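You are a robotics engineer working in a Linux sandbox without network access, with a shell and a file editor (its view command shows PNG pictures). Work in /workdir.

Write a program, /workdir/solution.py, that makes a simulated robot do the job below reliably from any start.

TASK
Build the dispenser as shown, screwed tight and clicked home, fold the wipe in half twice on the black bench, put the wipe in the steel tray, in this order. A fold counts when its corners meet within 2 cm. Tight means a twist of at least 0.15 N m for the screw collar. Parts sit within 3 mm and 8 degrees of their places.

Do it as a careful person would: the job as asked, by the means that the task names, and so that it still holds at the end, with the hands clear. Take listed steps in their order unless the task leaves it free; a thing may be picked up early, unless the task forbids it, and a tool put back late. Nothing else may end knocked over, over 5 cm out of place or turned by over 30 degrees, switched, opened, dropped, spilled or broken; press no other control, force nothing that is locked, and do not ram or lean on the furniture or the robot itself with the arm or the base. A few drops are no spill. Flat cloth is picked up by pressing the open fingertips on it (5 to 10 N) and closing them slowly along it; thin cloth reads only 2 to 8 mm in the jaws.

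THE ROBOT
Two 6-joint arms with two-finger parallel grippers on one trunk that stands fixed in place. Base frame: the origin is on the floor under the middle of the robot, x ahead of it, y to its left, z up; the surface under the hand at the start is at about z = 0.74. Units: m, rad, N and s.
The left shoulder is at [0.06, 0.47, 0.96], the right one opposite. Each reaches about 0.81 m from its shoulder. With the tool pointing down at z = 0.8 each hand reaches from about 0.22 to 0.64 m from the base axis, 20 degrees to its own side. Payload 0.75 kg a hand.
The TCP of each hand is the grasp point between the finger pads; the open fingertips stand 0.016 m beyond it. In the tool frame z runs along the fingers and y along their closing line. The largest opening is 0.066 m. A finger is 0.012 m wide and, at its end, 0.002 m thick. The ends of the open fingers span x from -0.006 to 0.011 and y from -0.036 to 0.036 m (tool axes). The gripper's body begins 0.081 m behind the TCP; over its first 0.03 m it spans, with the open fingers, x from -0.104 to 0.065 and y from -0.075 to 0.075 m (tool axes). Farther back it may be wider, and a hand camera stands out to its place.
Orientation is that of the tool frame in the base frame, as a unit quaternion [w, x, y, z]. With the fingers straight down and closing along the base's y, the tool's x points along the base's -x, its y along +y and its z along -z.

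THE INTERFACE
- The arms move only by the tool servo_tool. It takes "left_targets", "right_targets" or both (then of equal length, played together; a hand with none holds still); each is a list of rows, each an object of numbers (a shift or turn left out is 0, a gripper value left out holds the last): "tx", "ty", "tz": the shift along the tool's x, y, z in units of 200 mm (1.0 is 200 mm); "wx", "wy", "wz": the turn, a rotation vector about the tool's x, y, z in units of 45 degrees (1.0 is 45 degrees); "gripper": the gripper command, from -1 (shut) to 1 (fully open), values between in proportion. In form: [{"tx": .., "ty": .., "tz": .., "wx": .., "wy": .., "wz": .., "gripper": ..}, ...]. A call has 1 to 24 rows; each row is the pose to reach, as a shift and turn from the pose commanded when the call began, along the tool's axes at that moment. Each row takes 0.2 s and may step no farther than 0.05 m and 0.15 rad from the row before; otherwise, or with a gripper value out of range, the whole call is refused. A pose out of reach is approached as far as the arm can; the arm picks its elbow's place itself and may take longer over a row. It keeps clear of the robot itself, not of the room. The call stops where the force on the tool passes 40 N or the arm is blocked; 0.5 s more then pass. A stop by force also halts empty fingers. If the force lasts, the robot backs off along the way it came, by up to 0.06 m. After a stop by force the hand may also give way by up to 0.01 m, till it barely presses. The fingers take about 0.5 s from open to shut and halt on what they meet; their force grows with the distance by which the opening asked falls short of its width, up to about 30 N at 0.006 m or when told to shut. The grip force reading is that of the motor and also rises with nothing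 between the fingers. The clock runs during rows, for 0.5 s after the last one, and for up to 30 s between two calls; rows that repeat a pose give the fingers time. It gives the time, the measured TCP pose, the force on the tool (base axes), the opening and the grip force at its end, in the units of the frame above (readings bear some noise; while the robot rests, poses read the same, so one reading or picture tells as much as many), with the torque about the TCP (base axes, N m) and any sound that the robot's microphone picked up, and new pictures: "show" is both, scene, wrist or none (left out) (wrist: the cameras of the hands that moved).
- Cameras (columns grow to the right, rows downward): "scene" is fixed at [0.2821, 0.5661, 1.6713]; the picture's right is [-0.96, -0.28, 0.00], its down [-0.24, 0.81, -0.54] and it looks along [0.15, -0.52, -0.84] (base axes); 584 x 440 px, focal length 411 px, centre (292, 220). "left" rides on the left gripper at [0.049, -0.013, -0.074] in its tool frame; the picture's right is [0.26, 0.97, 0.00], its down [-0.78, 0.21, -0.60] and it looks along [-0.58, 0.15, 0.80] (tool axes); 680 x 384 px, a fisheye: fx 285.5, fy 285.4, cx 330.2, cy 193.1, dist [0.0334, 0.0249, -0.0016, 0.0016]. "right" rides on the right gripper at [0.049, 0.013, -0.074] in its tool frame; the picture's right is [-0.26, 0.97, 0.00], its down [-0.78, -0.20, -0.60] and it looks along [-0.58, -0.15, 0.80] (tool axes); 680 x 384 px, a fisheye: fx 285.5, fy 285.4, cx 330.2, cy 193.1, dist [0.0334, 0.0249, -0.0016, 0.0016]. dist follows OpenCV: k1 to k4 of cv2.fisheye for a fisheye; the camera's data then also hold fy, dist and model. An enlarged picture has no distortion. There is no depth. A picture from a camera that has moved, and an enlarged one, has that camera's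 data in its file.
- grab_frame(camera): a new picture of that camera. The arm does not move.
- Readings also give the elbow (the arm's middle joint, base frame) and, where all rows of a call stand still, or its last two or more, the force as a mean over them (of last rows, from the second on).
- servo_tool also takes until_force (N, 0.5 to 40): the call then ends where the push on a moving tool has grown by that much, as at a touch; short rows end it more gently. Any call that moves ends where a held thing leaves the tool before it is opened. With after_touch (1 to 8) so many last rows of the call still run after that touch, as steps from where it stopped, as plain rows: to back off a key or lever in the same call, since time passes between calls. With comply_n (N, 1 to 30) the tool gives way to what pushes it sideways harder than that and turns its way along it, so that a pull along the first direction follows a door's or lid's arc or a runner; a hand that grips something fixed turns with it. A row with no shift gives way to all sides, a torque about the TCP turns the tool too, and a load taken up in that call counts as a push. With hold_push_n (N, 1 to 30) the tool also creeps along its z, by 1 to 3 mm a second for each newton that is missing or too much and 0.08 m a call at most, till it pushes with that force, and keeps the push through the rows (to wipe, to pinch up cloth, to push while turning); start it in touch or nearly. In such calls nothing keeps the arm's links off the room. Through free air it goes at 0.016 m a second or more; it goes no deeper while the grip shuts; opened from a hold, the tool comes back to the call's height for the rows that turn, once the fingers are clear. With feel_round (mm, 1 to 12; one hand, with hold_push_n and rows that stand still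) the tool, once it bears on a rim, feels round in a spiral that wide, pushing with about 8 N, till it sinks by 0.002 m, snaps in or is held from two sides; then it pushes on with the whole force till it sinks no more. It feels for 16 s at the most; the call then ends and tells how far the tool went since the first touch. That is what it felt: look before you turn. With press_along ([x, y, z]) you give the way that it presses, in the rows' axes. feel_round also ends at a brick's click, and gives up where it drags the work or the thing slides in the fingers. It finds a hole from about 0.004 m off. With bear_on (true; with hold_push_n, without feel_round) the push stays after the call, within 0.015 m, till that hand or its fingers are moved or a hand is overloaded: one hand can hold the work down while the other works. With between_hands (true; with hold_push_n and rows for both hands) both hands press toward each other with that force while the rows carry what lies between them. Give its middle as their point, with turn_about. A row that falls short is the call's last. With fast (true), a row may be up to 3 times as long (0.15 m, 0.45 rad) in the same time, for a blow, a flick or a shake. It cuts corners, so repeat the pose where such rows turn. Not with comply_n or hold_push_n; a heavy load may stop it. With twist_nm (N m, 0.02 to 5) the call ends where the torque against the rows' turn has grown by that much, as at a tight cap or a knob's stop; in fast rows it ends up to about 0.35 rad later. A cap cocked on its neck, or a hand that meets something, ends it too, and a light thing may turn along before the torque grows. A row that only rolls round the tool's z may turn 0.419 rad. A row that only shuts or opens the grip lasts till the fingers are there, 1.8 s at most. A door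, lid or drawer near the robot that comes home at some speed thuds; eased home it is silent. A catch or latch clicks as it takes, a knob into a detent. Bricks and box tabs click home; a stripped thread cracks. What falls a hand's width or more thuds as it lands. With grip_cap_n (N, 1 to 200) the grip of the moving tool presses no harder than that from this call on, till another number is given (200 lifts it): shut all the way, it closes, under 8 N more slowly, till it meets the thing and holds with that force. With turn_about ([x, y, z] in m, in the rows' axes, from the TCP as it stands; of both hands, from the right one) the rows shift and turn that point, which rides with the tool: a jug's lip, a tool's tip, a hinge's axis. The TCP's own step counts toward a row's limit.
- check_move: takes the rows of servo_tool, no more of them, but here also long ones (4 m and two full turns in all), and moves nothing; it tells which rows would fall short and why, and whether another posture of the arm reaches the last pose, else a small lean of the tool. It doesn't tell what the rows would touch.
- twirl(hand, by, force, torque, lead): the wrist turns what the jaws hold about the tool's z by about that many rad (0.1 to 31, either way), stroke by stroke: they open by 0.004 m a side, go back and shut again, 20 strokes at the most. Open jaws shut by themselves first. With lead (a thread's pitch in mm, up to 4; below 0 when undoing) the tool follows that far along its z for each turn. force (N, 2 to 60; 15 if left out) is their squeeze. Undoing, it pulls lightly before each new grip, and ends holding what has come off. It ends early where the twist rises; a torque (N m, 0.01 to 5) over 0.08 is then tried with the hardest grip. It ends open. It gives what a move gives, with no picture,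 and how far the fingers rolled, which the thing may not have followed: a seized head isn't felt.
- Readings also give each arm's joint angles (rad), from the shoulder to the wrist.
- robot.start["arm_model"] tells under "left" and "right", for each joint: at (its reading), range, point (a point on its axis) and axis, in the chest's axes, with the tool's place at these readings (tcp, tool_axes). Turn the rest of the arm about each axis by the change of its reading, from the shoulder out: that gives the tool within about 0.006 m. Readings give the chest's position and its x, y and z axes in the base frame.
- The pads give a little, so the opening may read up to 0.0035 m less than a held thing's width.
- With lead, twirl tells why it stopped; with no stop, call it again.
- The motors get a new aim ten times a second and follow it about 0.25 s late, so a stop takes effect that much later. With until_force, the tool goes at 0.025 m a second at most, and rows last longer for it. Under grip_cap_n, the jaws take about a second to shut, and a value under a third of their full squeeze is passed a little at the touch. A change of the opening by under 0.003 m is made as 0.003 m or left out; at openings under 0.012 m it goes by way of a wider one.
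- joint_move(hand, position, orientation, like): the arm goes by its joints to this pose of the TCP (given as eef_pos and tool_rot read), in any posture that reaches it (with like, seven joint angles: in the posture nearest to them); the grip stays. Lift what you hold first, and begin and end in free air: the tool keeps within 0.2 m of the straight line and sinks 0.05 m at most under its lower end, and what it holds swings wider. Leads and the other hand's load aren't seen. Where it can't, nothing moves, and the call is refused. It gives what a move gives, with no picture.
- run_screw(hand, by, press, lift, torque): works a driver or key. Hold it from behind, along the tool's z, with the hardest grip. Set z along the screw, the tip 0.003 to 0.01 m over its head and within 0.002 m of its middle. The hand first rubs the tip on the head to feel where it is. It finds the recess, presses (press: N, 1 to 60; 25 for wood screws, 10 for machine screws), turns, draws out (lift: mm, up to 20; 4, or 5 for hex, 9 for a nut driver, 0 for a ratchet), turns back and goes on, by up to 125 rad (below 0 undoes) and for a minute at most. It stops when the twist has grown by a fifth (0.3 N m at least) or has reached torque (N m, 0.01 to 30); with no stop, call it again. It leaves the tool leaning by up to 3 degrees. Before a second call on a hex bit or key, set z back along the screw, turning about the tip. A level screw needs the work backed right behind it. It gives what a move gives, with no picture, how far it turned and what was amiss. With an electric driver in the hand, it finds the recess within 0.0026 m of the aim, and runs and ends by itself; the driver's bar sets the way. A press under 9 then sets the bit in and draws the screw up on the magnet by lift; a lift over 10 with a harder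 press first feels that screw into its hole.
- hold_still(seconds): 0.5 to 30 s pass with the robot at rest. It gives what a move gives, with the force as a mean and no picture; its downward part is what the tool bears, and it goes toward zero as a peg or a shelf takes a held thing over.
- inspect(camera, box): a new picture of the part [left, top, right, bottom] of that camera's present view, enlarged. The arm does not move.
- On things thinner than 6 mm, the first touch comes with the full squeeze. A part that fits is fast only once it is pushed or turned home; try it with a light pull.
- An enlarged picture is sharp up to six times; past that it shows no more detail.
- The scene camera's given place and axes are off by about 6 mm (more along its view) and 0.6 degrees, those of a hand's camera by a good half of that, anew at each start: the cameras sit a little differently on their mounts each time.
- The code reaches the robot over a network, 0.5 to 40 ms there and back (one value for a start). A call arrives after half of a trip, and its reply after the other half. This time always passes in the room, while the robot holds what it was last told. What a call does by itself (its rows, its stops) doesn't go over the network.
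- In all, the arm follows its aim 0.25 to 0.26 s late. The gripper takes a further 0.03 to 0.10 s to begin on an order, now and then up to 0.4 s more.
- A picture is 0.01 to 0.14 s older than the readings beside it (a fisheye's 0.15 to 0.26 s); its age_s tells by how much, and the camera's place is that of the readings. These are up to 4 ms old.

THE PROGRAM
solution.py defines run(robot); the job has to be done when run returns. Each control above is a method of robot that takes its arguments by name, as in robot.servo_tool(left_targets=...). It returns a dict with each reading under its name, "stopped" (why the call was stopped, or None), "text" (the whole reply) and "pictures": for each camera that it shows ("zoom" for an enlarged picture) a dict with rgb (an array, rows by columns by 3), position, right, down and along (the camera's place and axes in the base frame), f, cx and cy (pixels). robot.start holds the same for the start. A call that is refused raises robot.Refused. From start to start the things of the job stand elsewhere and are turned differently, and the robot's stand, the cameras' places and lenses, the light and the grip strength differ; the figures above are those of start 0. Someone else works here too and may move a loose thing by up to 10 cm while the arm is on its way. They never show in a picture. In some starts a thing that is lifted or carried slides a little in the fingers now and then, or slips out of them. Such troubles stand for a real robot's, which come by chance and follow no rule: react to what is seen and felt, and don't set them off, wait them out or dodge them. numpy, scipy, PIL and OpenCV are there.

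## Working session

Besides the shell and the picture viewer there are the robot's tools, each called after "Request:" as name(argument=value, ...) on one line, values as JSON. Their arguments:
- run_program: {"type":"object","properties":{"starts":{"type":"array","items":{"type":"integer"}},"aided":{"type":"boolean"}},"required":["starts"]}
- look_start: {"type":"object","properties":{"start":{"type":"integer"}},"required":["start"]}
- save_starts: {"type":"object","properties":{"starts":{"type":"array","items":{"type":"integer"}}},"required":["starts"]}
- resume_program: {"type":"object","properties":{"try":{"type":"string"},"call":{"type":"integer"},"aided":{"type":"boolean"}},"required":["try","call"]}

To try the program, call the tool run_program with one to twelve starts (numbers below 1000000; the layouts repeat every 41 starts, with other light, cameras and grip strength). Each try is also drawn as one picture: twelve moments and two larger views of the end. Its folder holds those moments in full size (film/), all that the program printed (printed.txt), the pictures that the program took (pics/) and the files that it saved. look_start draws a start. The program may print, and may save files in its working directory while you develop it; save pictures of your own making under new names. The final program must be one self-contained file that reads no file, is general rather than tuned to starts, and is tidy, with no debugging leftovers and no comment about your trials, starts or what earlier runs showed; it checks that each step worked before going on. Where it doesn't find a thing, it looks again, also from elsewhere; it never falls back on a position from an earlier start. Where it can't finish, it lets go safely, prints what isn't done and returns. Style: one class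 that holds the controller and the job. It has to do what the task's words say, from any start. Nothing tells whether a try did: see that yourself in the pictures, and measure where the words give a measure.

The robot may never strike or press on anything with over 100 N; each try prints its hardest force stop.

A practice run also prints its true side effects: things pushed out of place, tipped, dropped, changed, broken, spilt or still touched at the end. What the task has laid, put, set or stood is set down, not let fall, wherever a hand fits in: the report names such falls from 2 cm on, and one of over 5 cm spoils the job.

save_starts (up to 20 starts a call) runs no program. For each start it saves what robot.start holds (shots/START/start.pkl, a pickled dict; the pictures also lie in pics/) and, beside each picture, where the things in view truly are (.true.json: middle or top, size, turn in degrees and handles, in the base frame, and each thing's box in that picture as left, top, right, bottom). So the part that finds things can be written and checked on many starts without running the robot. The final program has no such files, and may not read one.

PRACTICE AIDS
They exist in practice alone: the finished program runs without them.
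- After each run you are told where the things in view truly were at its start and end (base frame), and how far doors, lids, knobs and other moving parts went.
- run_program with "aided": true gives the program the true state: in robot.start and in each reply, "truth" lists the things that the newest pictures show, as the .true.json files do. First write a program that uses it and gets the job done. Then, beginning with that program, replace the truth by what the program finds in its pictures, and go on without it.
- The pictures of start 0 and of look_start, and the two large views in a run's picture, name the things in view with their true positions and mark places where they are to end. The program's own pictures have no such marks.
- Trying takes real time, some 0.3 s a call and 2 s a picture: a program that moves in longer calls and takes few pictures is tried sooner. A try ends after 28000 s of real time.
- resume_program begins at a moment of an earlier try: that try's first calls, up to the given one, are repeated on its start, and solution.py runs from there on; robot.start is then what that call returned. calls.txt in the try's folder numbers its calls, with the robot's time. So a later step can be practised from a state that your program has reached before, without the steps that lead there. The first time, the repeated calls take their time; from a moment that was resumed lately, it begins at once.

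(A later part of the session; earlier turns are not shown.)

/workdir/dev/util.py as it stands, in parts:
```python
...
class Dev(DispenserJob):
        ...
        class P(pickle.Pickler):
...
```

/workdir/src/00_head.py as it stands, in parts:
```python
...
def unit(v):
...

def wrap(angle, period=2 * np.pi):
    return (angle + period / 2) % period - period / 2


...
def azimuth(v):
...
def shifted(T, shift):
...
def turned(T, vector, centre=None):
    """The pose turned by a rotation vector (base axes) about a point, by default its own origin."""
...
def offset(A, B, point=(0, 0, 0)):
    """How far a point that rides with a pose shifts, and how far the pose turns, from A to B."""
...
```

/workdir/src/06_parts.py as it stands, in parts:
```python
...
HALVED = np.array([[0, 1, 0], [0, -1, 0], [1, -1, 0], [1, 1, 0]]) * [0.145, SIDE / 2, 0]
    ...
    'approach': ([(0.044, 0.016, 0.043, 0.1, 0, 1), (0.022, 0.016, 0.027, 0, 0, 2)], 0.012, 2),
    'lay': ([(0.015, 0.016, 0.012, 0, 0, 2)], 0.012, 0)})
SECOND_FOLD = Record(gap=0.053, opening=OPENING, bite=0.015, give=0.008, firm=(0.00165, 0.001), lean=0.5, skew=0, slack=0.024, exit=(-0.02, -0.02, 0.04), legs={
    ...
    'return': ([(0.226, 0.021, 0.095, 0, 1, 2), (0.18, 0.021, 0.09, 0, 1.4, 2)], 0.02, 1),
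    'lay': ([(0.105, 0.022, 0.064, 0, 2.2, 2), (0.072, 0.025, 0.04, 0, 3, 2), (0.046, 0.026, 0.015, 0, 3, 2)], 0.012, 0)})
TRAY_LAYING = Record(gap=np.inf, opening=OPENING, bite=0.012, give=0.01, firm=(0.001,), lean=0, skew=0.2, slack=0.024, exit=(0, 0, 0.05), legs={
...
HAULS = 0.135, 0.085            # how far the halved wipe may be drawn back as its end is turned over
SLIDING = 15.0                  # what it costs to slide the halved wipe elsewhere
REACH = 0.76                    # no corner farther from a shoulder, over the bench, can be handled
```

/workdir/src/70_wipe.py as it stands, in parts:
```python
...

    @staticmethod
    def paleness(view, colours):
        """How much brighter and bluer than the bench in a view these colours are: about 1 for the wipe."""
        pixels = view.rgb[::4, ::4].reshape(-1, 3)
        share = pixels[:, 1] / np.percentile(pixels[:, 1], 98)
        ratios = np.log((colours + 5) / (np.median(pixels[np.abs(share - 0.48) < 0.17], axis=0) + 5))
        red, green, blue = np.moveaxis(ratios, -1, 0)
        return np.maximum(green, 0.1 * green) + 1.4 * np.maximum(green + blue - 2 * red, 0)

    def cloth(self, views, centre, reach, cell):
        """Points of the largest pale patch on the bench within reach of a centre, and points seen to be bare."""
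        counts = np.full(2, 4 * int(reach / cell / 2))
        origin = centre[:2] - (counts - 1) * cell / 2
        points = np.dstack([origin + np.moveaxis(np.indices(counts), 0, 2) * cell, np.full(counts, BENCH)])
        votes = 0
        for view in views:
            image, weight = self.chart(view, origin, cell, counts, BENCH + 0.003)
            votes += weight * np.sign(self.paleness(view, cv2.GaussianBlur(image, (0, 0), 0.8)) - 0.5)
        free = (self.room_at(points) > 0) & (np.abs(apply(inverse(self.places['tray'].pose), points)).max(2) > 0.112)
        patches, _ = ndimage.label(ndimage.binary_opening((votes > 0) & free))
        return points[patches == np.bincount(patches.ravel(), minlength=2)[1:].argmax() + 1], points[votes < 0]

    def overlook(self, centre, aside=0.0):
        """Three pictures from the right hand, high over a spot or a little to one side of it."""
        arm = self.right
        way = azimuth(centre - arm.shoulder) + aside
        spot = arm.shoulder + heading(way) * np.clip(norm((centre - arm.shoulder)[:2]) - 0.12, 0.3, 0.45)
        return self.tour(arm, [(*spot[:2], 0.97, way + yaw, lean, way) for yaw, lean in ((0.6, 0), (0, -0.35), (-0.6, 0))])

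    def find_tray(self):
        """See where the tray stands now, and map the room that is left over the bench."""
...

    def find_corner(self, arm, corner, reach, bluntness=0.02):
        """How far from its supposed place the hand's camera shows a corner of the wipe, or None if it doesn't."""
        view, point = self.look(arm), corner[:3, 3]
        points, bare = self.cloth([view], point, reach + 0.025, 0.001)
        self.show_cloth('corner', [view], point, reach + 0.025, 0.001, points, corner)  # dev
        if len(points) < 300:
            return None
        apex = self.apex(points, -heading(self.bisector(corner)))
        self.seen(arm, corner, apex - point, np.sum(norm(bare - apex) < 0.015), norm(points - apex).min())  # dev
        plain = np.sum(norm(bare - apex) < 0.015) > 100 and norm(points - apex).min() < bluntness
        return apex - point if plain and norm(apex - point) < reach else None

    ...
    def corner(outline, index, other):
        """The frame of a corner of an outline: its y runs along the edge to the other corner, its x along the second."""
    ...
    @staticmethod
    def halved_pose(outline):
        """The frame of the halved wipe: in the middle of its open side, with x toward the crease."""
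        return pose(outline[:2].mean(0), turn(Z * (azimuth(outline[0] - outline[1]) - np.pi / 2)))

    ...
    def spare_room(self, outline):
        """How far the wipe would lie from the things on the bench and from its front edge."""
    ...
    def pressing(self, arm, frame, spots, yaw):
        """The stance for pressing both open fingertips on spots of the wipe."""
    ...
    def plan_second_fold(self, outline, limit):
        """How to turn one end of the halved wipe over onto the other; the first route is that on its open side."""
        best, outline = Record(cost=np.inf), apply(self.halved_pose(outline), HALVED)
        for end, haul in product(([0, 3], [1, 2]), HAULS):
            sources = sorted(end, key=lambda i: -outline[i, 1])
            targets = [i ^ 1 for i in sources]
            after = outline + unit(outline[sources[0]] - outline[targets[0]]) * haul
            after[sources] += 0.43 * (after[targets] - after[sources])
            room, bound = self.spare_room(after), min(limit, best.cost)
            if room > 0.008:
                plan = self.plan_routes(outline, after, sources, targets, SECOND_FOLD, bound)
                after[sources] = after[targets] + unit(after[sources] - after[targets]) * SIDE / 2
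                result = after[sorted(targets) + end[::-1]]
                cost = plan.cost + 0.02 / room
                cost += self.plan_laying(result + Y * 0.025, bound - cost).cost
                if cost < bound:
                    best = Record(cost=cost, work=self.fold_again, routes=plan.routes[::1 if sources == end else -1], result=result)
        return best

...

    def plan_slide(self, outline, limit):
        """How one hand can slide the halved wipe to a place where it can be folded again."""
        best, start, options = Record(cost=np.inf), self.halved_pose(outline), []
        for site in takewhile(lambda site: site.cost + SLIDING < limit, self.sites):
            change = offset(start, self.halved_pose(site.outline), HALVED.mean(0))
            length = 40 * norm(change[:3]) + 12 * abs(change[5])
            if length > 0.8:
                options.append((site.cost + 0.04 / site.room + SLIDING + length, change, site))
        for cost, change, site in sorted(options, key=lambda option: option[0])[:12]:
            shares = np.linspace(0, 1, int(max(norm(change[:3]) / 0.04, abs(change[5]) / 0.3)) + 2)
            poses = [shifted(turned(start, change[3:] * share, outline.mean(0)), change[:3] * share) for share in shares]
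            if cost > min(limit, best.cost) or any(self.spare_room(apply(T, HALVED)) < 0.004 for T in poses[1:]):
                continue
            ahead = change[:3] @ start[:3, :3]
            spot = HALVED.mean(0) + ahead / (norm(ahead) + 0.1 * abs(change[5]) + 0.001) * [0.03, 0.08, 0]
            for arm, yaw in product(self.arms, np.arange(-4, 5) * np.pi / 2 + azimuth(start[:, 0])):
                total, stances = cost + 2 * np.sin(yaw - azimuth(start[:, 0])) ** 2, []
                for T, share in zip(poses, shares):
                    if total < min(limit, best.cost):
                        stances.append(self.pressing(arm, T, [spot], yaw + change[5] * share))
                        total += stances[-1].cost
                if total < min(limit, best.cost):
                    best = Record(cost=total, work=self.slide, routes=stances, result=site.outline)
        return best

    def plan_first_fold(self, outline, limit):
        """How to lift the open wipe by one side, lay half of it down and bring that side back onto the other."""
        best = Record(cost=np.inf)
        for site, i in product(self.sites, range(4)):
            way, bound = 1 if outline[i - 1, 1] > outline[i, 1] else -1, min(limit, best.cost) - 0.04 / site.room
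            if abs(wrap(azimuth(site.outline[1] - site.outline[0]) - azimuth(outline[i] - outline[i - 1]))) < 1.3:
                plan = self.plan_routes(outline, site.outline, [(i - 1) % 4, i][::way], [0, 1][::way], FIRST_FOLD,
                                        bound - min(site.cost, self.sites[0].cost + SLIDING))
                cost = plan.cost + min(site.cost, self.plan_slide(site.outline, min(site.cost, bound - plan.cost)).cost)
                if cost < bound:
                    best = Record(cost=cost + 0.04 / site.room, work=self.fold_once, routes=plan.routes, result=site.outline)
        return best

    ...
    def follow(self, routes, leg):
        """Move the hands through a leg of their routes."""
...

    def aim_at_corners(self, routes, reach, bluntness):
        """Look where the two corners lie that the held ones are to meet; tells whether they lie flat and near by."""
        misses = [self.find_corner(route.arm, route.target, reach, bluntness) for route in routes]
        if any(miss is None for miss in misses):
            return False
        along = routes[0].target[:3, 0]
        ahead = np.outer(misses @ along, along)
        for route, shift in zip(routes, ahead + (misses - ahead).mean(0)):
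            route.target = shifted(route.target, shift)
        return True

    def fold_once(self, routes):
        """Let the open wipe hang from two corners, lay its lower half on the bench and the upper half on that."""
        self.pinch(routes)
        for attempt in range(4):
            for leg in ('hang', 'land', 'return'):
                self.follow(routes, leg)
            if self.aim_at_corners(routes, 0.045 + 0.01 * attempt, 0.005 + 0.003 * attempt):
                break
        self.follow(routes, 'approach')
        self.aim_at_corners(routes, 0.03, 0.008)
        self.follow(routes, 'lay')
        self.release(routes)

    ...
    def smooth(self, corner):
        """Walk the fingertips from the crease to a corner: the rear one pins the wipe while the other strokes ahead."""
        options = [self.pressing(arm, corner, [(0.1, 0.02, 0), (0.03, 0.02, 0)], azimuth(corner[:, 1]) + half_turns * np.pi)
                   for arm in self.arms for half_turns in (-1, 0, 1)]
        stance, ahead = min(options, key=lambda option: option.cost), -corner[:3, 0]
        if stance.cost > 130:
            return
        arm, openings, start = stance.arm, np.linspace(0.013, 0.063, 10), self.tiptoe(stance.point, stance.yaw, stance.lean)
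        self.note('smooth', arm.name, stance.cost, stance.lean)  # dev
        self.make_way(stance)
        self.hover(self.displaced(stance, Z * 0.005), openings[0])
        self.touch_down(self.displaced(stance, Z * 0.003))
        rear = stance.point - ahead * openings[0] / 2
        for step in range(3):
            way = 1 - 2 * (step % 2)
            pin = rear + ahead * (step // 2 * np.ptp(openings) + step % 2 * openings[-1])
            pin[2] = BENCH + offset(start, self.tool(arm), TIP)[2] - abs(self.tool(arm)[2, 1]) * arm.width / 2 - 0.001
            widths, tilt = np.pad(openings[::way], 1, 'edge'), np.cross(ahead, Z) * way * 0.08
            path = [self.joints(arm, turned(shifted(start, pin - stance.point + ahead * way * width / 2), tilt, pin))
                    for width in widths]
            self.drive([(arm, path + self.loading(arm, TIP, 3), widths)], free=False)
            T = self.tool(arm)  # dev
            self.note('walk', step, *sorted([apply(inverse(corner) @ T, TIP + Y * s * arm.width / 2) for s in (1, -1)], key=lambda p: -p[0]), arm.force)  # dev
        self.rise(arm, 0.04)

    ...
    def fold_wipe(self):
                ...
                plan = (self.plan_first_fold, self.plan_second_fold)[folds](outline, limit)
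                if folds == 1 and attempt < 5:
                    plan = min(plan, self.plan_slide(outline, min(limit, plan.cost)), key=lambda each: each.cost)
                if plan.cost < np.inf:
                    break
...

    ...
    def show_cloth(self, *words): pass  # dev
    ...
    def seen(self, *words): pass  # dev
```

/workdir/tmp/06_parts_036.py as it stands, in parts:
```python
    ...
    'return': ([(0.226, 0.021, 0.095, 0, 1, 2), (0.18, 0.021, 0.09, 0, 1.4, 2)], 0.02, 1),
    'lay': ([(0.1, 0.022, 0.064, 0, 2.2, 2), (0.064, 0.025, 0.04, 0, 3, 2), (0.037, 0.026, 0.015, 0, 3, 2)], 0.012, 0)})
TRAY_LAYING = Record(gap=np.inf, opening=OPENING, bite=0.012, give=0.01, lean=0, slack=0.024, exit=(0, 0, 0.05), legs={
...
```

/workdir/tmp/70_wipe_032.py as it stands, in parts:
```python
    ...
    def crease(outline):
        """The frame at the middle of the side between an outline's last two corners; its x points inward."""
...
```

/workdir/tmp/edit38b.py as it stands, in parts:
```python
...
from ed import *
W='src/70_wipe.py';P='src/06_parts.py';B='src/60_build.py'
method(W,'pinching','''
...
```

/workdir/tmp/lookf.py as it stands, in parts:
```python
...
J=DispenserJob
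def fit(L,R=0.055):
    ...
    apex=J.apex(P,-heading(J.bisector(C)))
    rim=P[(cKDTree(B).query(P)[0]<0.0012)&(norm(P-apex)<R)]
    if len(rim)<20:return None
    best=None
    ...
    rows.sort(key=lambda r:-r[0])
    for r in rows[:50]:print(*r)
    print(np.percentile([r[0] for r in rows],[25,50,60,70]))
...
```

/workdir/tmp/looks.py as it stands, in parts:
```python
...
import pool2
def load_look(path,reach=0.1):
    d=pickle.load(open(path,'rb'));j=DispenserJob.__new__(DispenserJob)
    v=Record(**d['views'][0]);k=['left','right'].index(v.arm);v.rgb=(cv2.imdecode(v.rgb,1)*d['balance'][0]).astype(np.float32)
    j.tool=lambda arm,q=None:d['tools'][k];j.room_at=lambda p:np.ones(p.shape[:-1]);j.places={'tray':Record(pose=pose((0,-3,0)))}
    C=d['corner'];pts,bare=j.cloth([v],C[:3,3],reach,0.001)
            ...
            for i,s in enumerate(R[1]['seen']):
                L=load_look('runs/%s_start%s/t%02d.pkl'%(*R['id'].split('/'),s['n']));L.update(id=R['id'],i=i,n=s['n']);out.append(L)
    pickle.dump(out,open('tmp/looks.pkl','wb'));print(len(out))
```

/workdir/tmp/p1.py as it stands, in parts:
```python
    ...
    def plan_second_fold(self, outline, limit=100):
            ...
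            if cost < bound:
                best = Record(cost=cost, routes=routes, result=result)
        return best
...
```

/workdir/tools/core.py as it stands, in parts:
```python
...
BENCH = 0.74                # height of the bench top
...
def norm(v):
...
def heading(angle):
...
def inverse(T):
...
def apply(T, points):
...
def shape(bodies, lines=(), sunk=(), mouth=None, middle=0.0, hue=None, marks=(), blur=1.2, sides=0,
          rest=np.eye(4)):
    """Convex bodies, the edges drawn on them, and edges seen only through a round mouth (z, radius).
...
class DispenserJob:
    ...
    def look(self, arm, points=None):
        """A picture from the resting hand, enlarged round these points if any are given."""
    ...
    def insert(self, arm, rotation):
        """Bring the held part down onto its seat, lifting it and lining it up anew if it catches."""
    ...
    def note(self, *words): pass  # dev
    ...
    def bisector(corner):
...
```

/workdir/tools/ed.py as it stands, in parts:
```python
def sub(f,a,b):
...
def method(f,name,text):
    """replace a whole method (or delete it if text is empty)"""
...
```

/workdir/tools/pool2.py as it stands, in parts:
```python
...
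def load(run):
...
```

View /workdir/tmp/m.jpg

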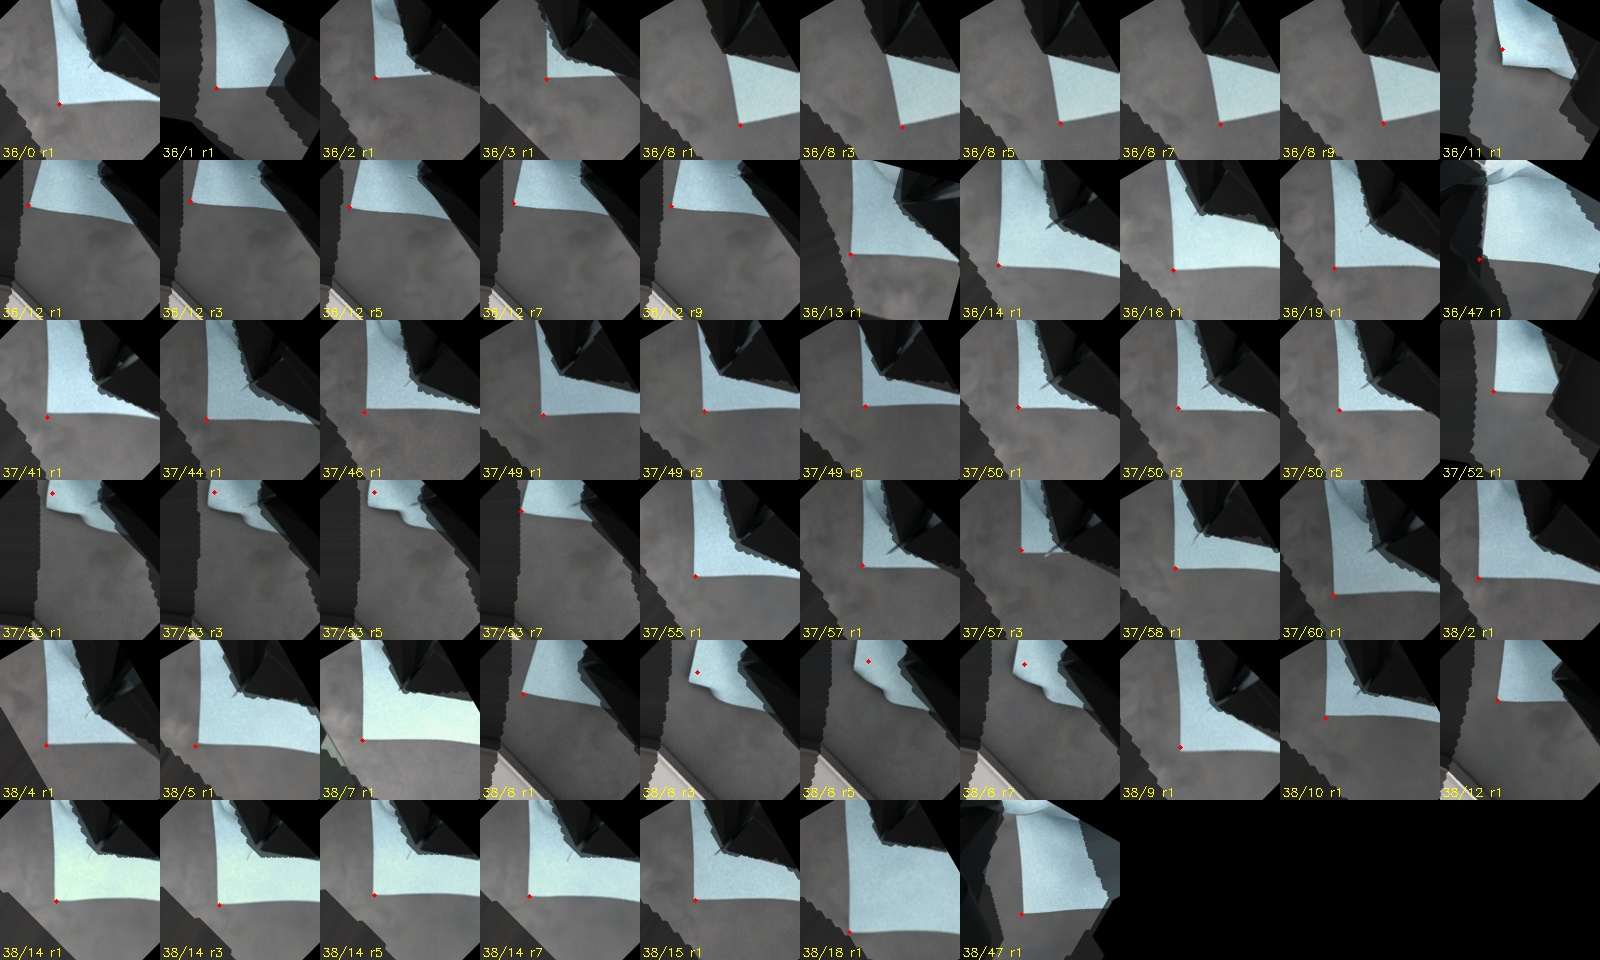

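```bash
cd /workdir && python - <<'EOF'
import re
s=open('tmp/lookf.py').read()
s=s.replace("rim=P[(cKDTree(B).query(P)[0]<0.0012)&(norm(P-apex)<R)]","out=-heading(J.bisector(C));rim=P[(cKDTree(B).query(P[:,None]+np.outer([0.0014,0.008],out))[0].max(1)<0.0008)&(norm(P-apex)<R)]")
s=s.replace("for r in rows[:50]:print(*r)","for r in [r for r in rows if r[4]>0.035][:42]:print(*r)")
open('tmp/lookf.py','w').write(s)
s=open('tmp/looks.py').read()
s=s.replace("j.room_at=lambda p:np.ones(p.shape[:-1])","j.room_at=lambda p:(p[...,0]>front)*1.0").replace("def load_look(path,reach=0.1):","def load_look(path,front,reach=0.1):")
s=s.replace("s['n']));","s['n']),0.205);")
open('tmp/looks.py','w').write(s)
EOF
python tmp/looks.py 036 037 038; python tmp/lookf.py | sed 's/np.int64//g'
```

```text
181
99 036/47 r 1 0.045000000000000005
99 038/8 r 1 0.045000000000000005
99 038/8 r 3 0.055
99 038/8 r 5 0.065
99 038/8 r 7 0.07500000000000001
99 038/12 r 1 0.045000000000000005
9.01 038/14 l 6 0.075 a -0.36 [(68), (57)] new [ 2. -9.] old [-11. -25.] bl 27.5
8.15 038/14 l 0 0.045 a -0.40 [(60), (53)] new [  5. -11.] old [ -6. -27.] bl 17.7
7.12 038/14 l 4 0.065 a -0.40 [(59), (60)] new [ 4. -8.] old [ -9. -22.] bl 21.9
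6.34 037/49 l 2 0.055 a -0.08 [(82), (61)] new [-27. -10.] old [-35. -10.] bl 23.3
6.05 038/14 l 2 0.055 a -0.32 [(53), (67)] new [-1. -5.] old [-12. -18.] bl 20.9
5.23 037/49 l 0 0.045 a -0.16 [(85), (61)] new [-24. -11.] old [-40. -13.] bl 24.6
4.59 037/53 r 5 0.065 a -0.24 [(84), (68)] new [-18.  -8.] old [-31.  -7.] bl 17.3
4.09 037/50 l 0 0.045 a -0.26 [(91), (75)] new [-25. -19.] old [-37. -16.] bl 14.7
3.99 037/53 r 3 0.055 a -0.22 [(82), (73)] new [-19.  -8.] old [-32.  -6.] bl 17.2
3.68 037/50 l 2 0.055 a -0.22 [(88), (74)] new [-17.  -8.] old [-29.  -6.] bl 14.6
3.27 037/57 l 0 0.045 a -0.22 [(86), (64)] new [-21. -13.] old [-32. -10.] bl 14.3
3.21 038/9 l 0 0.045 a -0.26 [(79), (84)] new [-13. -10.] old [-20.  -6.] bl 4.9
2.99 036/14 l 0 0.045 a 0.20 [(74), (52)] new [ 30. -35.] old [ 26. -43.] bl 15.1
2.9 037/53 r 1 0.045 a -0.32 [(85), (72)] new [-13.  -7.] old [-29.  -6.] bl 14.3
2.1 036/11 r 1 0.045 a -0.04 [(96), (72)] new [-18.  -2.] old [-18.  -4.] bl 5.1
2.04 038/8 l 2 0.055 a -0.18 [(49), (80)] new [6. 2.] old [ 4. -3.] bl 2.9
2.03 038/8 l 4 0.065 a -0.20 [(50), (81)] new [6. 2.] old [ 4. -3.] bl 2.9
2.02 038/12 l 0 0.045 a -0.10 [(58), (78)] new [6. 2.] old [ 4. -1.] bl 0.7
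1.99 037/53 l 6 0.075 a -0.18 [(53), (79)] new [ 6. -0.] old [ 4. -5.] bl 2.5
1.96 037/53 l 0 0.045 a -0.18 [(54), (79)] new [6. 1.] old [ 4. -4.] bl 2.8
1.95 037/53 l 2 0.055 a -0.18 [(55), (78)] new [7. 1.] old [ 5. -4.] bl 2.5
1.93 038/8 l 0 0.045 a -0.16 [(52), (80)] new [5. 3.] old [ 3. -2.] bl 2.4
1.91 037/53 l 4 0.065 a -0.18 [(54), (79)] new [7. 1.] old [ 5. -4.] bl 2.5
1.91 038/8 l 6 0.075 a -0.22 [(50), (81)] new [6. 3.] old [ 4. -3.] bl 3.5
1.35 036/12 l 0 0.045 a -0.14 [(43), (80)] new [ 5. -1.] old [ 4. -5.] bl 2.9
1.24 036/12 l 4 0.045 a -0.14 [(41), (80)] new [ 5. -1.] old [ 4. -5.] bl 2.5
1.21 036/12 l 6 0.045 a -0.14 [(41), (80)] new [ 5. -1.] old [ 4. -5.] bl 2.8
1.19 036/12 l 8 0.045 a -0.12 [(41), (79)] new [ 5. -1.] old [ 4. -5.] bl 2.5
1.12 036/12 r 7 0.045 a -0.12 [(64), (78)] new [-1.  3.] old [-4.  1.] bl 2.8
1.11 036/12 r 9 0.045 a -0.12 [(64), (78)] new [-0.  2.] old [-4.  1.] bl 2.8
1.1 036/12 r 5 0.045 a -0.14 [(63), (79)] new [-0.  3.] old [-4.  2.] bl 3.2
1.08 036/12 r 1 0.045 a -0.18 [(60), (79)] new [-1.  3.] old [-6.  1.] bl 4.9
1.07 036/12 l 2 0.045 a -0.12 [(37), (80)] new [ 5. -1.] old [ 4. -5.] bl 2.3
1.07 036/12 r 3 0.045 a -0.12 [(63), (79)] new [-0.  2.] old [-4.  1.] bl 3.0
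0.95 036/8 l 8 0.045 a -0.28 [(8), (83)] new [-3. 28.] old [-10.  20.] bl 7.0
0.94 036/8 l 6 0.045 a -0.28 [(9), (87)] new [-4. 24.] old [-10.  16.] bl 6.2
[0.52 0.72 0.79 0.86]
0.03 l 19 [-0.4  1.4 -3.   0.4] [2.1 1.1 2.4 1.3]
0.03 r 21 [ 0.1  0.7 -0.3 -0.6] [1.4 1.6 1.7 1.2]
0.045 l 29 [ 0.2  4.6 -3.   2.9] [2.5 9.1 3.7 6.6]
0.045 r 33 [ 1.1  0.3  0.5 -1.2] [1.6 1.2 1.7 2.5]
```

```bash
cd /workdir && sed -i 's/(p\[...,0\]>front)\*1.0/(p[...,1]>front)*1.0/; s/,0.205);/,-0.185 if R["id"] in("038\/8","038\/12") else -1);/' tmp/looks.py && python tmp/looks.py 036 037 038 && cat > tmp/lookg.py <<'EOF'
import sys,pickle,numpy as np,cv2
sys.path.insert(0,'tools');sys.path.insert(0,'tmp');from core import *
J=DispenserJob
def fit(L,R=float(sys.argv[1])):
    P,B,C=L['points'],L['bare'],L['C']
    if len(P)<300:return None
    P,B=(apply(inverse(C),each)[:,:2] for each in(P,B))
    tip=P[P.sum(1).argmin()]
    rim=P[(cKDTree(B).query([P-0.001,P-0.005])[0].max(0)<0.0008)&(norm(P-tip)<R)]-tip
    edges=[e[e[:,0]-e[:,1]>0.003] for e in(rim,rim[:,::-1])]
    if min(map(len,edges))<12:return None
    lines=np.array([np.polyfit(*e.T,1) for e in edges])
    wav=max(np.std(e[:,1]-l[0]*e[:,0]) for e,l in zip(edges,lines))
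    apex=tip+np.linalg.solve([[-lines[0,0],1],[1,-lines[1,0]]],lines[:,1])
    return wav,np.arctan(lines[:,0]),apex,list(map(len,edges)),tip
Ls=pickle.load(open('tmp/looks.pkl','rb'));rows=[]
for L in Ls:
    f=fit(L)
    if f is None:print('none',L['id'],L['arm'][0],L['i'],round(L['reach'],3),end='; ');continue
    low=apply(inverse(L['C']),L['own'][L['own'][:,2]<BENCH+0.015])[:,:2];t=low[norm(low-f[2]).argmin()]
    rows.append((round(f[0]*1000,2),round(f[1].sum(),2),L['id'],L['arm'][0],L['i'],round(L['reach'],3),f[1].round(2),f[3],((f[2]-t)*1000).round(),((f[4]-t)*1000).round()))
rows.sort(key=lambda r:-(r[0]-4*r[1]));print()
for r in rows[:28]:print(*r)
for rr in(0,1):
  for a in 'lr':
    E=np.array([np.r_[r[0],r[1],r[8],r[9]] for r in rows[18:] if (r[5]>0.035)==rr and r[3]==a]);print(rr,a,len(E),E.mean(0).round(2),E.std(0).round(2),E.min(0),E.max(0))
EOF
python tmp/lookg.py 0.055
```

```text
181
none 036/8 l 0 0.045; none 036/8 l 2 0.045; none 036/8 l 4 0.045; none 036/8 l 6 0.045; none 036/8 l 8 0.045; none 036/47 r 1 0.045; none 038/14 l 0 0.045; none 038/14 l 4 0.065; none 038/14 l 6 0.075; none 038/14 l 8 0.03; 
18.83 -0.04 038/14 l 2 0.055 [-0.22  0.18] [16, 125] [11. 23.] [ 13. -19.]
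1.48 -0.77 036/14 l 0 0.045 [-0.28 -0.5 ] [85, 33] [ 39. -35.] [ 34. -30.]
1.92 -0.63 037/49 l 2 0.055 [-0.01 -0.62] [72, 99] [ -5. -10.] [-8. -9.]
2.5 -0.43 038/8 r 7 0.075 [ 0.18 -0.61] [59, 102] [ -6. -11.] [ -8. -10.]
1.97 -0.55 038/8 r 5 0.065 [ 0.15 -0.7 ] [61, 104] [ -6. -15.] [ -7. -14.]
2.91 -0.31 037/53 r 5 0.065 [ 0.16 -0.46] [64, 96] [-7. -7.] [-13.  -5.]
2.31 -0.42 038/9 l 2 0.03 [ 0.13 -0.55] [37, 98] [-2. -3.] [-6. -2.]
2.49 -0.37 038/9 l 0 0.045 [ 0.02 -0.38] [70, 90] [-12.  -5.] [-15.  -6.]
2.22 -0.43 037/50 l 2 0.055 [-0.03 -0.4 ] [75, 94] [-11.  -5.] [-15.  -5.]
1.5 -0.59 037/49 l 0 0.045 [-0.02 -0.57] [72, 104] [ -9. -12.] [-11. -12.]
2.55 -0.28 037/53 r 3 0.055 [ 0.15 -0.43] [64, 97] [-9. -7.] [-13.  -5.]
1.12 -0.54 037/50 l 0 0.045 [-0.12 -0.42] [78, 94] [-20. -14.] [-22. -15.]
2.4 -0.22 037/53 r 1 0.045 [ 0.16 -0.38] [62, 97] [-11.  -7.] [-13.  -6.]
1.91 -0.33 038/8 r 3 0.055 [ 0.21 -0.55] [56, 98] [-6. -9.] [-10.  -8.]
1.03 -0.54 036/14 l 2 0.025 [-0.49 -0.05] [92, 35] [-49.   6.] [-47.   2.]
2.36 -0.13 036/11 r 3 0.025 [-0.13  0.  ] [73, 94] [-13.   1.] [-14.   1.]
0.77 -0.43 037/57 l 0 0.045 [-0.03 -0.39] [77, 84] [-15.  -9.] [-18.  -8.]
0.93 -0.29 036/11 r 1 0.045 [-0.18 -0.11] [74, 98] [-14.   1.] [-14.   0.]
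0.95 0.01 037/57 r 3 0.055 [-0.    0.01] [73, 53] [-2. -0.] [-1.  0.]
0.59 -0.03 036/47 r 3 0.025 [ 0.02 -0.05] [14, 87] [3. 4.] [ 1. 30.]
1.06 0.09 036/8 l 10 0.025 [ 0.34 -0.25] [36, 101] [-0.  2.] [-1.  3.]
0.47 -0.01 038/2 r 3 0.03 [-0.03  0.02] [74, 73] [-1.  2.] [-0.  1.]
0.58 0.02 038/47 r 3 0.03 [-0.06  0.08] [29, 86] [1. 3.] [ 2. 21.]
0.57 0.02 036/8 r 3 0.045 [-0.19  0.21] [100, 65] [ 2. -1.] [ 2. -1.]
0.56 0.02 036/8 r 7 0.045 [-0.18  0.2 ] [98, 67] [ 2. -1.] [ 3. -1.]
0.54 0.02 037/49 r 1 0.045 [-0.03  0.05] [93, 71] [-0. -1.] [ 0. -1.]
0.54 0.02 037/49 r 5 0.065 [-0.02  0.04] [91, 71] [-0. -2.] [ 1. -2.]
0.46 0.0 037/50 r 1 0.045 [ 0. -0.] [72, 74] [-0. -0.] [1. 0.]
0 l 31 [ 0.49  0.11 -1.06 -0.29 -0.61  0.45] [0.12 0.05 1.81 1.27 1.93 1.32] [ 0.35  0.07 -5.   -4.   -4.   -3.  ] [1.06 0.28 3.   2.   4.   3.  ]
0 r 32 [ 0.47  0.04 -0.19  0.16  0.59  1.62] [0.05 0.03 1.4  1.44 1.3  6.36] [ 0.37 -0.03 -3.   -2.   -2.   -2.  ] [ 0.59  0.13  3.    4.    4.   30.  ]
1 l 41 [ 0.46  0.14  0.51 -0.66  1.51  0.1 ] [0.04 0.08 1.59 1.07 2.09 1.19] [ 0.37  0.03 -3.   -3.   -2.   -2.  ] [0.54 0.29 5.   2.   6.   2.  ]
1 r 49 [ 0.5   0.05  0.18 -0.29  0.98  0.14] [0.08 0.04 1.57 1.23 1.58 1.29] [ 0.39  0.   -5.   -2.   -3.   -2.  ] [0.95 0.14 4.   3.   6.   3.  ]
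```

```bash
cd /workdir && cat > tmp/creep.py <<'EOF'
import sys;sys.path.insert(0,'tools')
from pool2 import *
for run in sys.argv[1:]:
  for R in load(run):
    r=R[1]
    if len(r['seen'])<4 or 'laid' not in r['st']:continue
    o=[]
    for k in(0,1):
        s1,s2=r['seen'][-4+k],r['seen'][-2+k];at=r['at'][k];c=sorted(at[1:],key=lambda p:p[2])
        if len(c)<2 or not s2['truth']:o.append('?');continue
        o.append('1st (%3d %3d) 2nd (%3d %3d) | tip (%3d %3d %2d) B (%3d %3d) top (%3d %3d %2d) laid (%3d %3d %2d)'%(*s1['miss'],*s2['miss'],*at[0],*c[0][:2],*c[1],*r['st']['laid'][k][1]))
    print('%-7s'%R['id'],' || '.join(o))
EOF
python tmp/creep.py 037 038
```

```text
037/41  1st ( -2  14) 2nd ( -1   0) | tip ( 12  18  9) B (  3  -1) top (  3   7 10) laid (  4   4  4) || 1st (  7 -14) 2nd ( -4  -1) | tip ( 13  17 12) B (  0   1) top (  6  11 12) laid (  7  11  1)
037/44  1st ( -3  15) 2nd ( -1   2) | tip ( 12  19  9) B (  3   1) top (  1   8 12) laid ( -5  11  6) || 1st (  1 -13) 2nd ( -4  -1) | tip ( 15  16 12) B ( -3   1) top (  7   8  7) laid ( 14   7  1)
037/46  1st (  7  17) 2nd ( -1   2) | tip ( 13  17 10) B (  3   0) top (  6  10  9) laid (  3   7  1) || 1st ( 11 -14) 2nd ( -2   0) | tip ( 15  16 10) B ( -6   0) top (  6   6  9) laid ( 13   4  1)
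037/49  1st ( 24  -1) 2nd ( -3   1) | tip ( 13  18 11) B ( 12   5) top ( -3  -5  1) laid ( 18   3  1) || 1st ( 14   2) 2nd ( -1   1) | tip ( 15  18 14) B (  0   5) top (  8  14 13) laid ( 21  17  0)
037/50  1st ( 19   3) 2nd ( -1   1) | tip ( 13  17 14) B (  3   2) top (  5   8  7) laid ( -8   5  0) || 1st (  9  -2) 2nd ( -4   1) | tip ( 14  18 13) B ( -1   1) top (  5   7 14) laid ( -3   5  0)
037/52  1st ( 16   7) 2nd (  0   2) | tip ( 15  17 10) B (  0   3) top (  4  10  9) laid ( -1   4  0) || 1st ( 28  -6) 2nd (  0   1) | tip ( 13  18 10) B (  1   0) top (  4   5  7) laid (  2   7  1)
037/53  1st (  5  23) 2nd ( -1   4) | tip ( 14  30 12) B ( -6   7) top ( 13  26 31) laid (  1  52 10) || 1st ( 64 -18) 2nd (  0   2) | tip ( 14  18 15) B (  4   2) top (  0  12 12) laid ( -7   6  0)
037/55  1st (  5   6) 2nd ( -2  -1) | tip ( 11  16  8) B (  7  -1) top (  0   3  6) laid ( -7   0 11) || 1st (  4  -7) 2nd (  0   0) | tip ( 14  16 11) B (  0   1) top ( 12  15  8) laid (  8  11  1)
037/57  1st ( 30   0) 2nd ( -1   1) | tip ( 13  18 14) B (  3   1) top (  5  12 31) laid ( -1   4 11) || 1st ( 26   1) 2nd (  1   1) | tip ( 15  18 14) B (  3   1) top (  4   7 13) laid (-21  13  0)
037/58  1st ( 11   6) 2nd ( -1   1) | tip ( 14  19 13) B (  3  -1) top ( 10  17 26) laid ( -3  15 13) || 1st ( 11  -6) 2nd (  0   0) | tip ( 14  17 12) B (  1   2) top (  1   9 10) laid (  2   2  1)
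037/60  1st (  2  11) 2nd ( -1   2) | tip ( 12  19 12) B (  6   0) top (  1   8 14) laid ( -3   7  5) || 1st (-14  -7) 2nd ( -3   1) | tip ( 15  17 13) B ( -2   2) top (  3   5 18) laid (  4   6  1)
038/2   1st (  0  23) 2nd (  1   4) | tip ( 11  17  4) B (  4   3) top (  4  13  9) laid ( -4   9  7) || 1st (  2 -22) 2nd ( -7  -2) | tip ( 16  16 12) B ( 13  14) top ( -6   0  1) laid ( 11   2  1)
038/4   1st (  2  14) 2nd (  0   2) | tip ( 16  19 13) B (  2   2) top (  4   8 13) laid (  1   6  8) || 1st ( -4 -13) 2nd ( -7   0) | tip ( 16  17 12) B ( -6   0) top (  7   7  8) laid ( 11  15  1)
038/5   1st (-16  26) 2nd ( -1   2) | tip ( 13  16  5) B (  2   1) top (  9  10  6) laid (  3   9  3) || 1st ( -4 -22) 2nd ( -1  -1) | tip ( 14  18 12) B ( -2   1) top (  2   8 15) laid ( 16   1  2)
038/7   1st ( -1  19) 2nd ( -1   1) | tip ( 13  19  6) B (  3  -1) top (  5   7  5) laid (  8   2  4) || 1st (  1 -18) 2nd ( -1   0) | tip ( 16  15 10) B ( -4   1) top (  6  11 24) laid (  9   9 11)
038/8   1st ( 35  -6) 2nd ( 37  -6) | tip ( 15  19 12) B (-33  28) top ( 12  14 14) laid ( 43   6  1) || 1st (-29  25) 2nd (-30  25) | tip ( 15  17 10) B ( 73   2) top ( 11  12 19) laid (-48  25 18)
038/9   1st ( 10   8) 2nd ( -9   6) | tip ( 13  19  7) B ( 23  20) top (  6   8  1) laid (-12 -18  7) || 1st (-11  -1) 2nd ( -8   2) | tip ( 16  16 12) B ( -9   3) top ( 10  10  3) laid ( 19  13  1)
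038/10  1st ( 16  16) 2nd (  0   1) | tip ( 13  18  5) B (  4   1) top (  5   7  4) laid (  2   3  4) || 1st ( 24 -15) 2nd ( -5  -1) | tip ( 15  18 13) B ( -2   1) top (  3  10 13) laid (  3   4  1)
038/12  1st (  8   5) 2nd ( -1   1) | tip ( 15  16 12) B ( -7   3) top (  6   8 12) laid ( 12   9  1) || 1st ( 39  -3) 2nd (  0   1) | tip ( 15  16 10) B (  3   3) top ( 13  15  9) laid (  8   9  0)
038/14  1st ( 15 -10) 2nd (  7  22) | tip ( 14  19 13) B ( 26  21) top (  7   6 17) laid (-11 -11  7) || 1st (  4 -13) 2nd (  4 -13) | tip ( 15  17 10) B (  4 -13) top (  4  12  4) laid ( -6  24  8)
038/15  1st (  5   7) 2nd ( -1   0) | tip ( 14  18  7) B (  4  -3) top (  7   5  1) laid (  1   9  2) || 1st (  1  -7) 2nd ( -2   0) | tip ( 15  17 12) B ( -4   4) top (  4   8 17) laid (  4   6  1)
038/18  1st (-28  13) 2nd ( -1   1) | tip ( 13  17  6) B (  2   1) top (  9  14 15) laid (  6   7  8) || 1st (-33 -12) 2nd (  0   2) | tip ( 16  17 12) B ( -2   2) top (  8  12  2) laid ( 14   3  1)
038/47  1st (  5  -1) 2nd ( -3   0) | tip ( 16  15 12) B (  0   1) top (  9   5 12) laid (  6   1  3) || 1st (-13   2) 2nd (  0   0) | tip ( 13  17 11) B ( -3  -1) top (  4  10 12) laid ( 12   8  1)
```

```bash
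cd /workdir && cp src/70_wipe.py tmp/70_wipe_038.py && cp src/06_parts.py tmp/06_parts_038.py && cat tools/ed.py && cat > tmp/edit39.py <<'EOF'
import sys;sys.path.insert(0,'tools')
from ed import *
W='src/70_wipe.py'
method(W,'find_corner','''    @staticmethod
    def flat_apex(points, bare, corner):
        """Where the edges of a single layer meet near a corner; None if it is tucked under, which makes it blunt."""
        points, bare = (apply(inverse(corner), each)[:, :2] for each in (points, bare))
        tip = points[points.sum(1).argmin()]
        outer = cKDTree(bare).query([points - 0.001, points - 0.005])[0].max(0) < 0.0008
        rim = points[outer & (norm(points - tip) < 0.055)] - tip
        edges = [edge[edge[:, 0] > edge[:, 1] + 0.003] for edge in (rim, rim[:, ::-1])]
        if min(map(len, edges)) < 12:
            return None
        slopes, offsets = np.transpose([np.polyfit(*edge.T, 1) for edge in edges[::-1]])
        if slopes.sum() < -0.1 or np.abs(slopes).max() > 0.6:
            return None
        return apply(corner, np.r_[tip + (offsets + slopes * offsets[::-1]) / (1 - slopes.prod()), 0])

    def find_corner(self, arm, corner, reach, flat=False):
        """How far from its supposed place the hand's camera shows a corner of the wipe, or None if it doesn't."""
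        view, point = self.look(arm), corner[:3, 3]
        points, bare = self.cloth([view], point, reach + (0.05 if flat else 0.025), 0.001)
        self.show_cloth('corner', [view], point, reach + (0.05 if flat else 0.025), 0.001, points, corner)  # dev
        if min(len(points), len(bare)) < 300:
            return None
        apex = self.flat_apex(points, bare, corner) if flat else self.apex(points, -heading(self.bisector(corner)))
        if apex is None:
            self.note('BLUNT', arm.name, '#%d' % (self.n - 1))  # dev
            return None
        self.seen(arm, corner, apex - point, np.sum(norm(bare - apex) < 0.015), norm(points - apex).min())  # dev
        plain = np.sum(norm(bare - apex) < 0.015) > 100 and norm(points - apex).min() < 0.02
        return apex - point if (flat or plain) and norm(apex - point) < reach else None
''')
method(W,'aim_at_corners','''    def aim_at_corners(self, routes, reach, flat=True):
        """Look where the two corners lie that the held ones are to meet; tells whether they are found."""
        misses = [self.find_corner(route.arm, route.target, reach, flat) for route in routes]
        if any(miss is None for miss in misses):
            return False
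        along = routes[0].target[:3, 0]
        ahead = np.outer(misses @ along, along)
        for route, shift in zip(routes, ahead + (misses - ahead).mean(0)):
            route.target = shifted(route.target, shift)
        return True
''')
sub(W,'''        for attempt in range(4):
            for leg in ('hang', 'land', 'return'):
                self.follow(routes, leg)
            if self.aim_at_corners(routes, 0.045 + 0.01 * attempt, 0.005 + 0.003 * attempt):
                break
        self.follow(routes, 'approach')
        self.aim_at_corners(routes, 0.03, 0.008)
''','''        for _ in range(6):
            for leg in ('hang', 'land', 'return'):
                self.follow(routes, leg)
            if self.aim_at_corners(routes, 0.065):
                break
        else:
            self.aim_at_corners(routes, 0.08, flat=False)
        self.follow(routes, 'approach')
        self.aim_at_corners(routes, 0.03)
''')
method(W,'plan_slide','''    def plan_slide(self, outline, result, cost, limit):
        """How one hand can slide the wipe from one outline to another, where the rest of the work has this cost."""
        best, start = Record(cost=np.inf), self.wipe_pose(outline)
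        form = apply(inverse(start), outline)
        change = offset(start, self.wipe_pose(result), form.mean(0))
        shares = np.linspace(0, 1, int(max(norm(change[:3]) / 0.04, abs(change[5]) / 0.3)) + 2)
        poses = [shifted(turned(start, change[3:] * share, outline.mean(0)), change[:3] * share) for share in shares]
        if cost > limit or any(self.spare_room(apply(T, form)) < 0.004 for T in poses[1:]):
            return best
        ahead = change[:3] @ start[:3, :3]
        spot = form.mean(0) + ahead / (norm(ahead) + 0.1 * abs(change[5]) + 0.001) * (0.3 * np.ptp(form, axis=0) - 0.013)
        for arm, yaw in product(self.arms, np.arange(-4, 5) * np.pi / 2 + azimuth(start[:, 0])):
            total, stances = cost + 2 * np.sin(yaw - azimuth(start[:, 0])) ** 2, []
            for T, share in zip(poses, shares):
                if total < min(limit, best.cost):
                    stances.append(self.pressing(arm, T, [spot], yaw + change[5] * share))
                    total += stances[-1].cost
            if total < min(limit, best.cost):
                best = Record(cost=total, work=self.slide, routes=stances, result=result)
        return best

    def plan_halved_slide(self, outline, limit):
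        """How to slide the halved wipe to a place where it can be folded again."""
        best, start, options = Record(cost=np.inf), self.wipe_pose(outline), []
        for site in takewhile(lambda site: site.cost + SLIDING < limit, self.sites):
            change = offset(start, self.wipe_pose(site.outline), HALVED.mean(0))
            length = 40 * norm(change[:3]) + 12 * abs(change[5])
            if length > 0.8:
                options.append((site.cost + 0.04 / site.room + SLIDING + length, site.outline))
        for cost, result in sorted(options, key=lambda option: option[0])[:12]:
            best = cheapest(best, self.plan_slide(apply(start, HALVED), result, cost, min(limit, best.cost)))
        return best

    def plan_open_slide(self, outline, limit):
        """How to slide the open wipe to a place where it is easier to pick up."""
        best = Record(cost=np.inf)
        for length, way in product((0.05, 0.1), np.arange(8) * np.pi / 4):
            result, cost, bound = outline + heading(way) * length, SLIDING / 3 + 40 * length, min(limit, best.cost)
            if self.spare_room(result) > 0.008:
                cost += self.plan_first_fold(result, bound - cost).cost
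                best = cheapest(best, self.plan_slide(outline, result, cost, bound))
        return best
''')
s=open(W).read()
s=s.replace('self.plan_slide(site.outline, min(site.cost','self.plan_halved_slide(site.outline, min(site.cost').replace('halved_pose','wipe_pose')
s=s.replace('''"""The frame of the halved wipe: in the middle of its open side, with x toward the crease."""''','''"""The frame in the middle of an outline's first side, with x inward; of the halved wipe that is the open side."""''')
s=s.replace('''                if folds == 1 and attempt < 5:
                    plan = min(plan, self.plan_slide(outline, min(limit, plan.cost)), key=lambda each: each.cost)
''','''                if attempt < 2 + 3 * folds:
                    plan = cheapest(plan, (self.plan_open_slide, self.plan_halved_slide)[folds](outline, min(limit, plan.cost)))
''')
s=s.replace('''                cost = plan.cost + 0.02 / room
''','''                routes, along = plan.routes[::1 if sources == end else -1], unit(outline[0] - outline[1])
                shoulder = self.arms[sources != end].shoulder
                cost = plan.cost + 0.02 / room + HEAD_ON * (unit((after[end[0] ^ 1] - shoulder) * (X + Y)) @ along) ** 2
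''').replace("routes=plan.routes[::1 if sources == end else -1], result=result)","routes=routes, result=result)")
open(W,'w').write(s)
P='src/06_parts.py'
sub(P,"SLIDING = 15.0 ","HEAD_ON = 15.0                  # what it costs if the arm on the open side reaches along the halved wipe, not across it\nSLIDING = 15.0 ")
sub(P,"'lay': ([(0.015, 0.016, 0.012, 0, 0, 2)], 0.012, 0)})","'lay': ([(0.013, 0.016, 0.012, 0, 0, 2)], 0.012, 0)})")
sub(P,"(0.105, 0.022, 0.064, 0, 2.2, 2), (0.072, 0.025, 0.04, 0, 3, 2), (0.046, 0.026, 0.015, 0, 3, 2)","(0.1, 0.022, 0.064, 0, 2.2, 2), (0.064, 0.025, 0.04, 0, 3, 2), (0.037, 0.026, 0.015, 0, 3, 2)")
sub('src/00_head.py','''def wrap(''','''def cheapest(*options):
    return min(options, key=lambda option: option.cost)


def wrap(''')
sub(W,"min(options, key=lambda option: option.cost), -corner[:3, 0]","cheapest(*options), -corner[:3, 0]")
EOF
python tmp/edit39.py; grep -n "key=lambda" src/*.py | cut -c1-170; grep -n "HEAD_ON\|halved_pose" src/*.py dev/*.py | cut -c1-140
```

```text
def sub(f,a,b):
    f='/workdir/'+f;s=open(f).read();assert s.count(a)==1,(f,a,s.count(a));open(f,'w').write(s.replace(a,b))
def method(f,name,text):
    """replace a whole method (or delete it if text is empty)"""
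    import re
    f='/workdir/'+f;s=open(f).read()
    m=re.search(r'(    @staticmethod\n)?    def %s\(.*?(?=\n    def |\n    @|\n    # -----|\Z)'%name,s,re.S);assert m,name
    t=text.strip('\n')
    open(f,'w').write(s[:m.start()]+t+'\n'+s[m.end():] if t else s[:m.start()-1]+s[m.end():])
src/00_head.py:42:    return min(options, key=lambda option: option.cost)
src/40_survey.py:52:        for i, k in sorted(peaks, key=lambda peak: -best[tuple(peak)])[:count]:
src/40_survey.py:125:            group = max(groups, key=lambda members: sum(hit.score for _, hit in members), default=[])
src/50_plan.py:98:        for cost, roll, pitch, T in sorted(options, key=lambda option: option[0]):
src/60_build.py:74:                    best = max(best, fit, key=lambda each: each.support)
src/60_build.py:217:        plan = min(filter(None, plans), key=lambda plan: plan.cost + 20 * norm(plan.point), default=None)
src/70_wipe.py:258:            sources = sorted(end, key=lambda i: -outline[i, 1])
src/70_wipe.py:279:        outlines.sort(key=lambda outline: norm(outline.mean(0)[:2] - [0.45, 0]))
src/70_wipe.py:285:        self.sites = sorted(sites, key=lambda site: site.cost)
src/70_wipe.py:316:        for cost, result in sorted(options, key=lambda option: option[0])[:12]:
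src/70_wipe.py:530:            self.note('walk', step, *sorted([apply(inverse(corner) @ T, TIP + Y * s * arm.width / 2) for s in (1, -1)], key=lambda p: -p[0]), arm.force
src/06_parts.py:110:HEAD_ON = 15.0                  # what it costs if the arm on the open side reaches along the halved wipe, not across it
src/70_wipe.py:269:                cost = plan.cost + 0.02 / room + HEAD_ON * (unit((after[end[0] ^ 1] - shoulder) * (X + Y)) @ along) ** 2
dev/cloth18.py:5:        d=[offset(j.halved_pose(outline),j.halved_pose(s.outline),HALVED.mean(0)) for s in keep]
dev/plan3.py:13:            d=offset(j.halved_pose(p.result),j.halved_pose(s.result),HALVED.mean(0))
```

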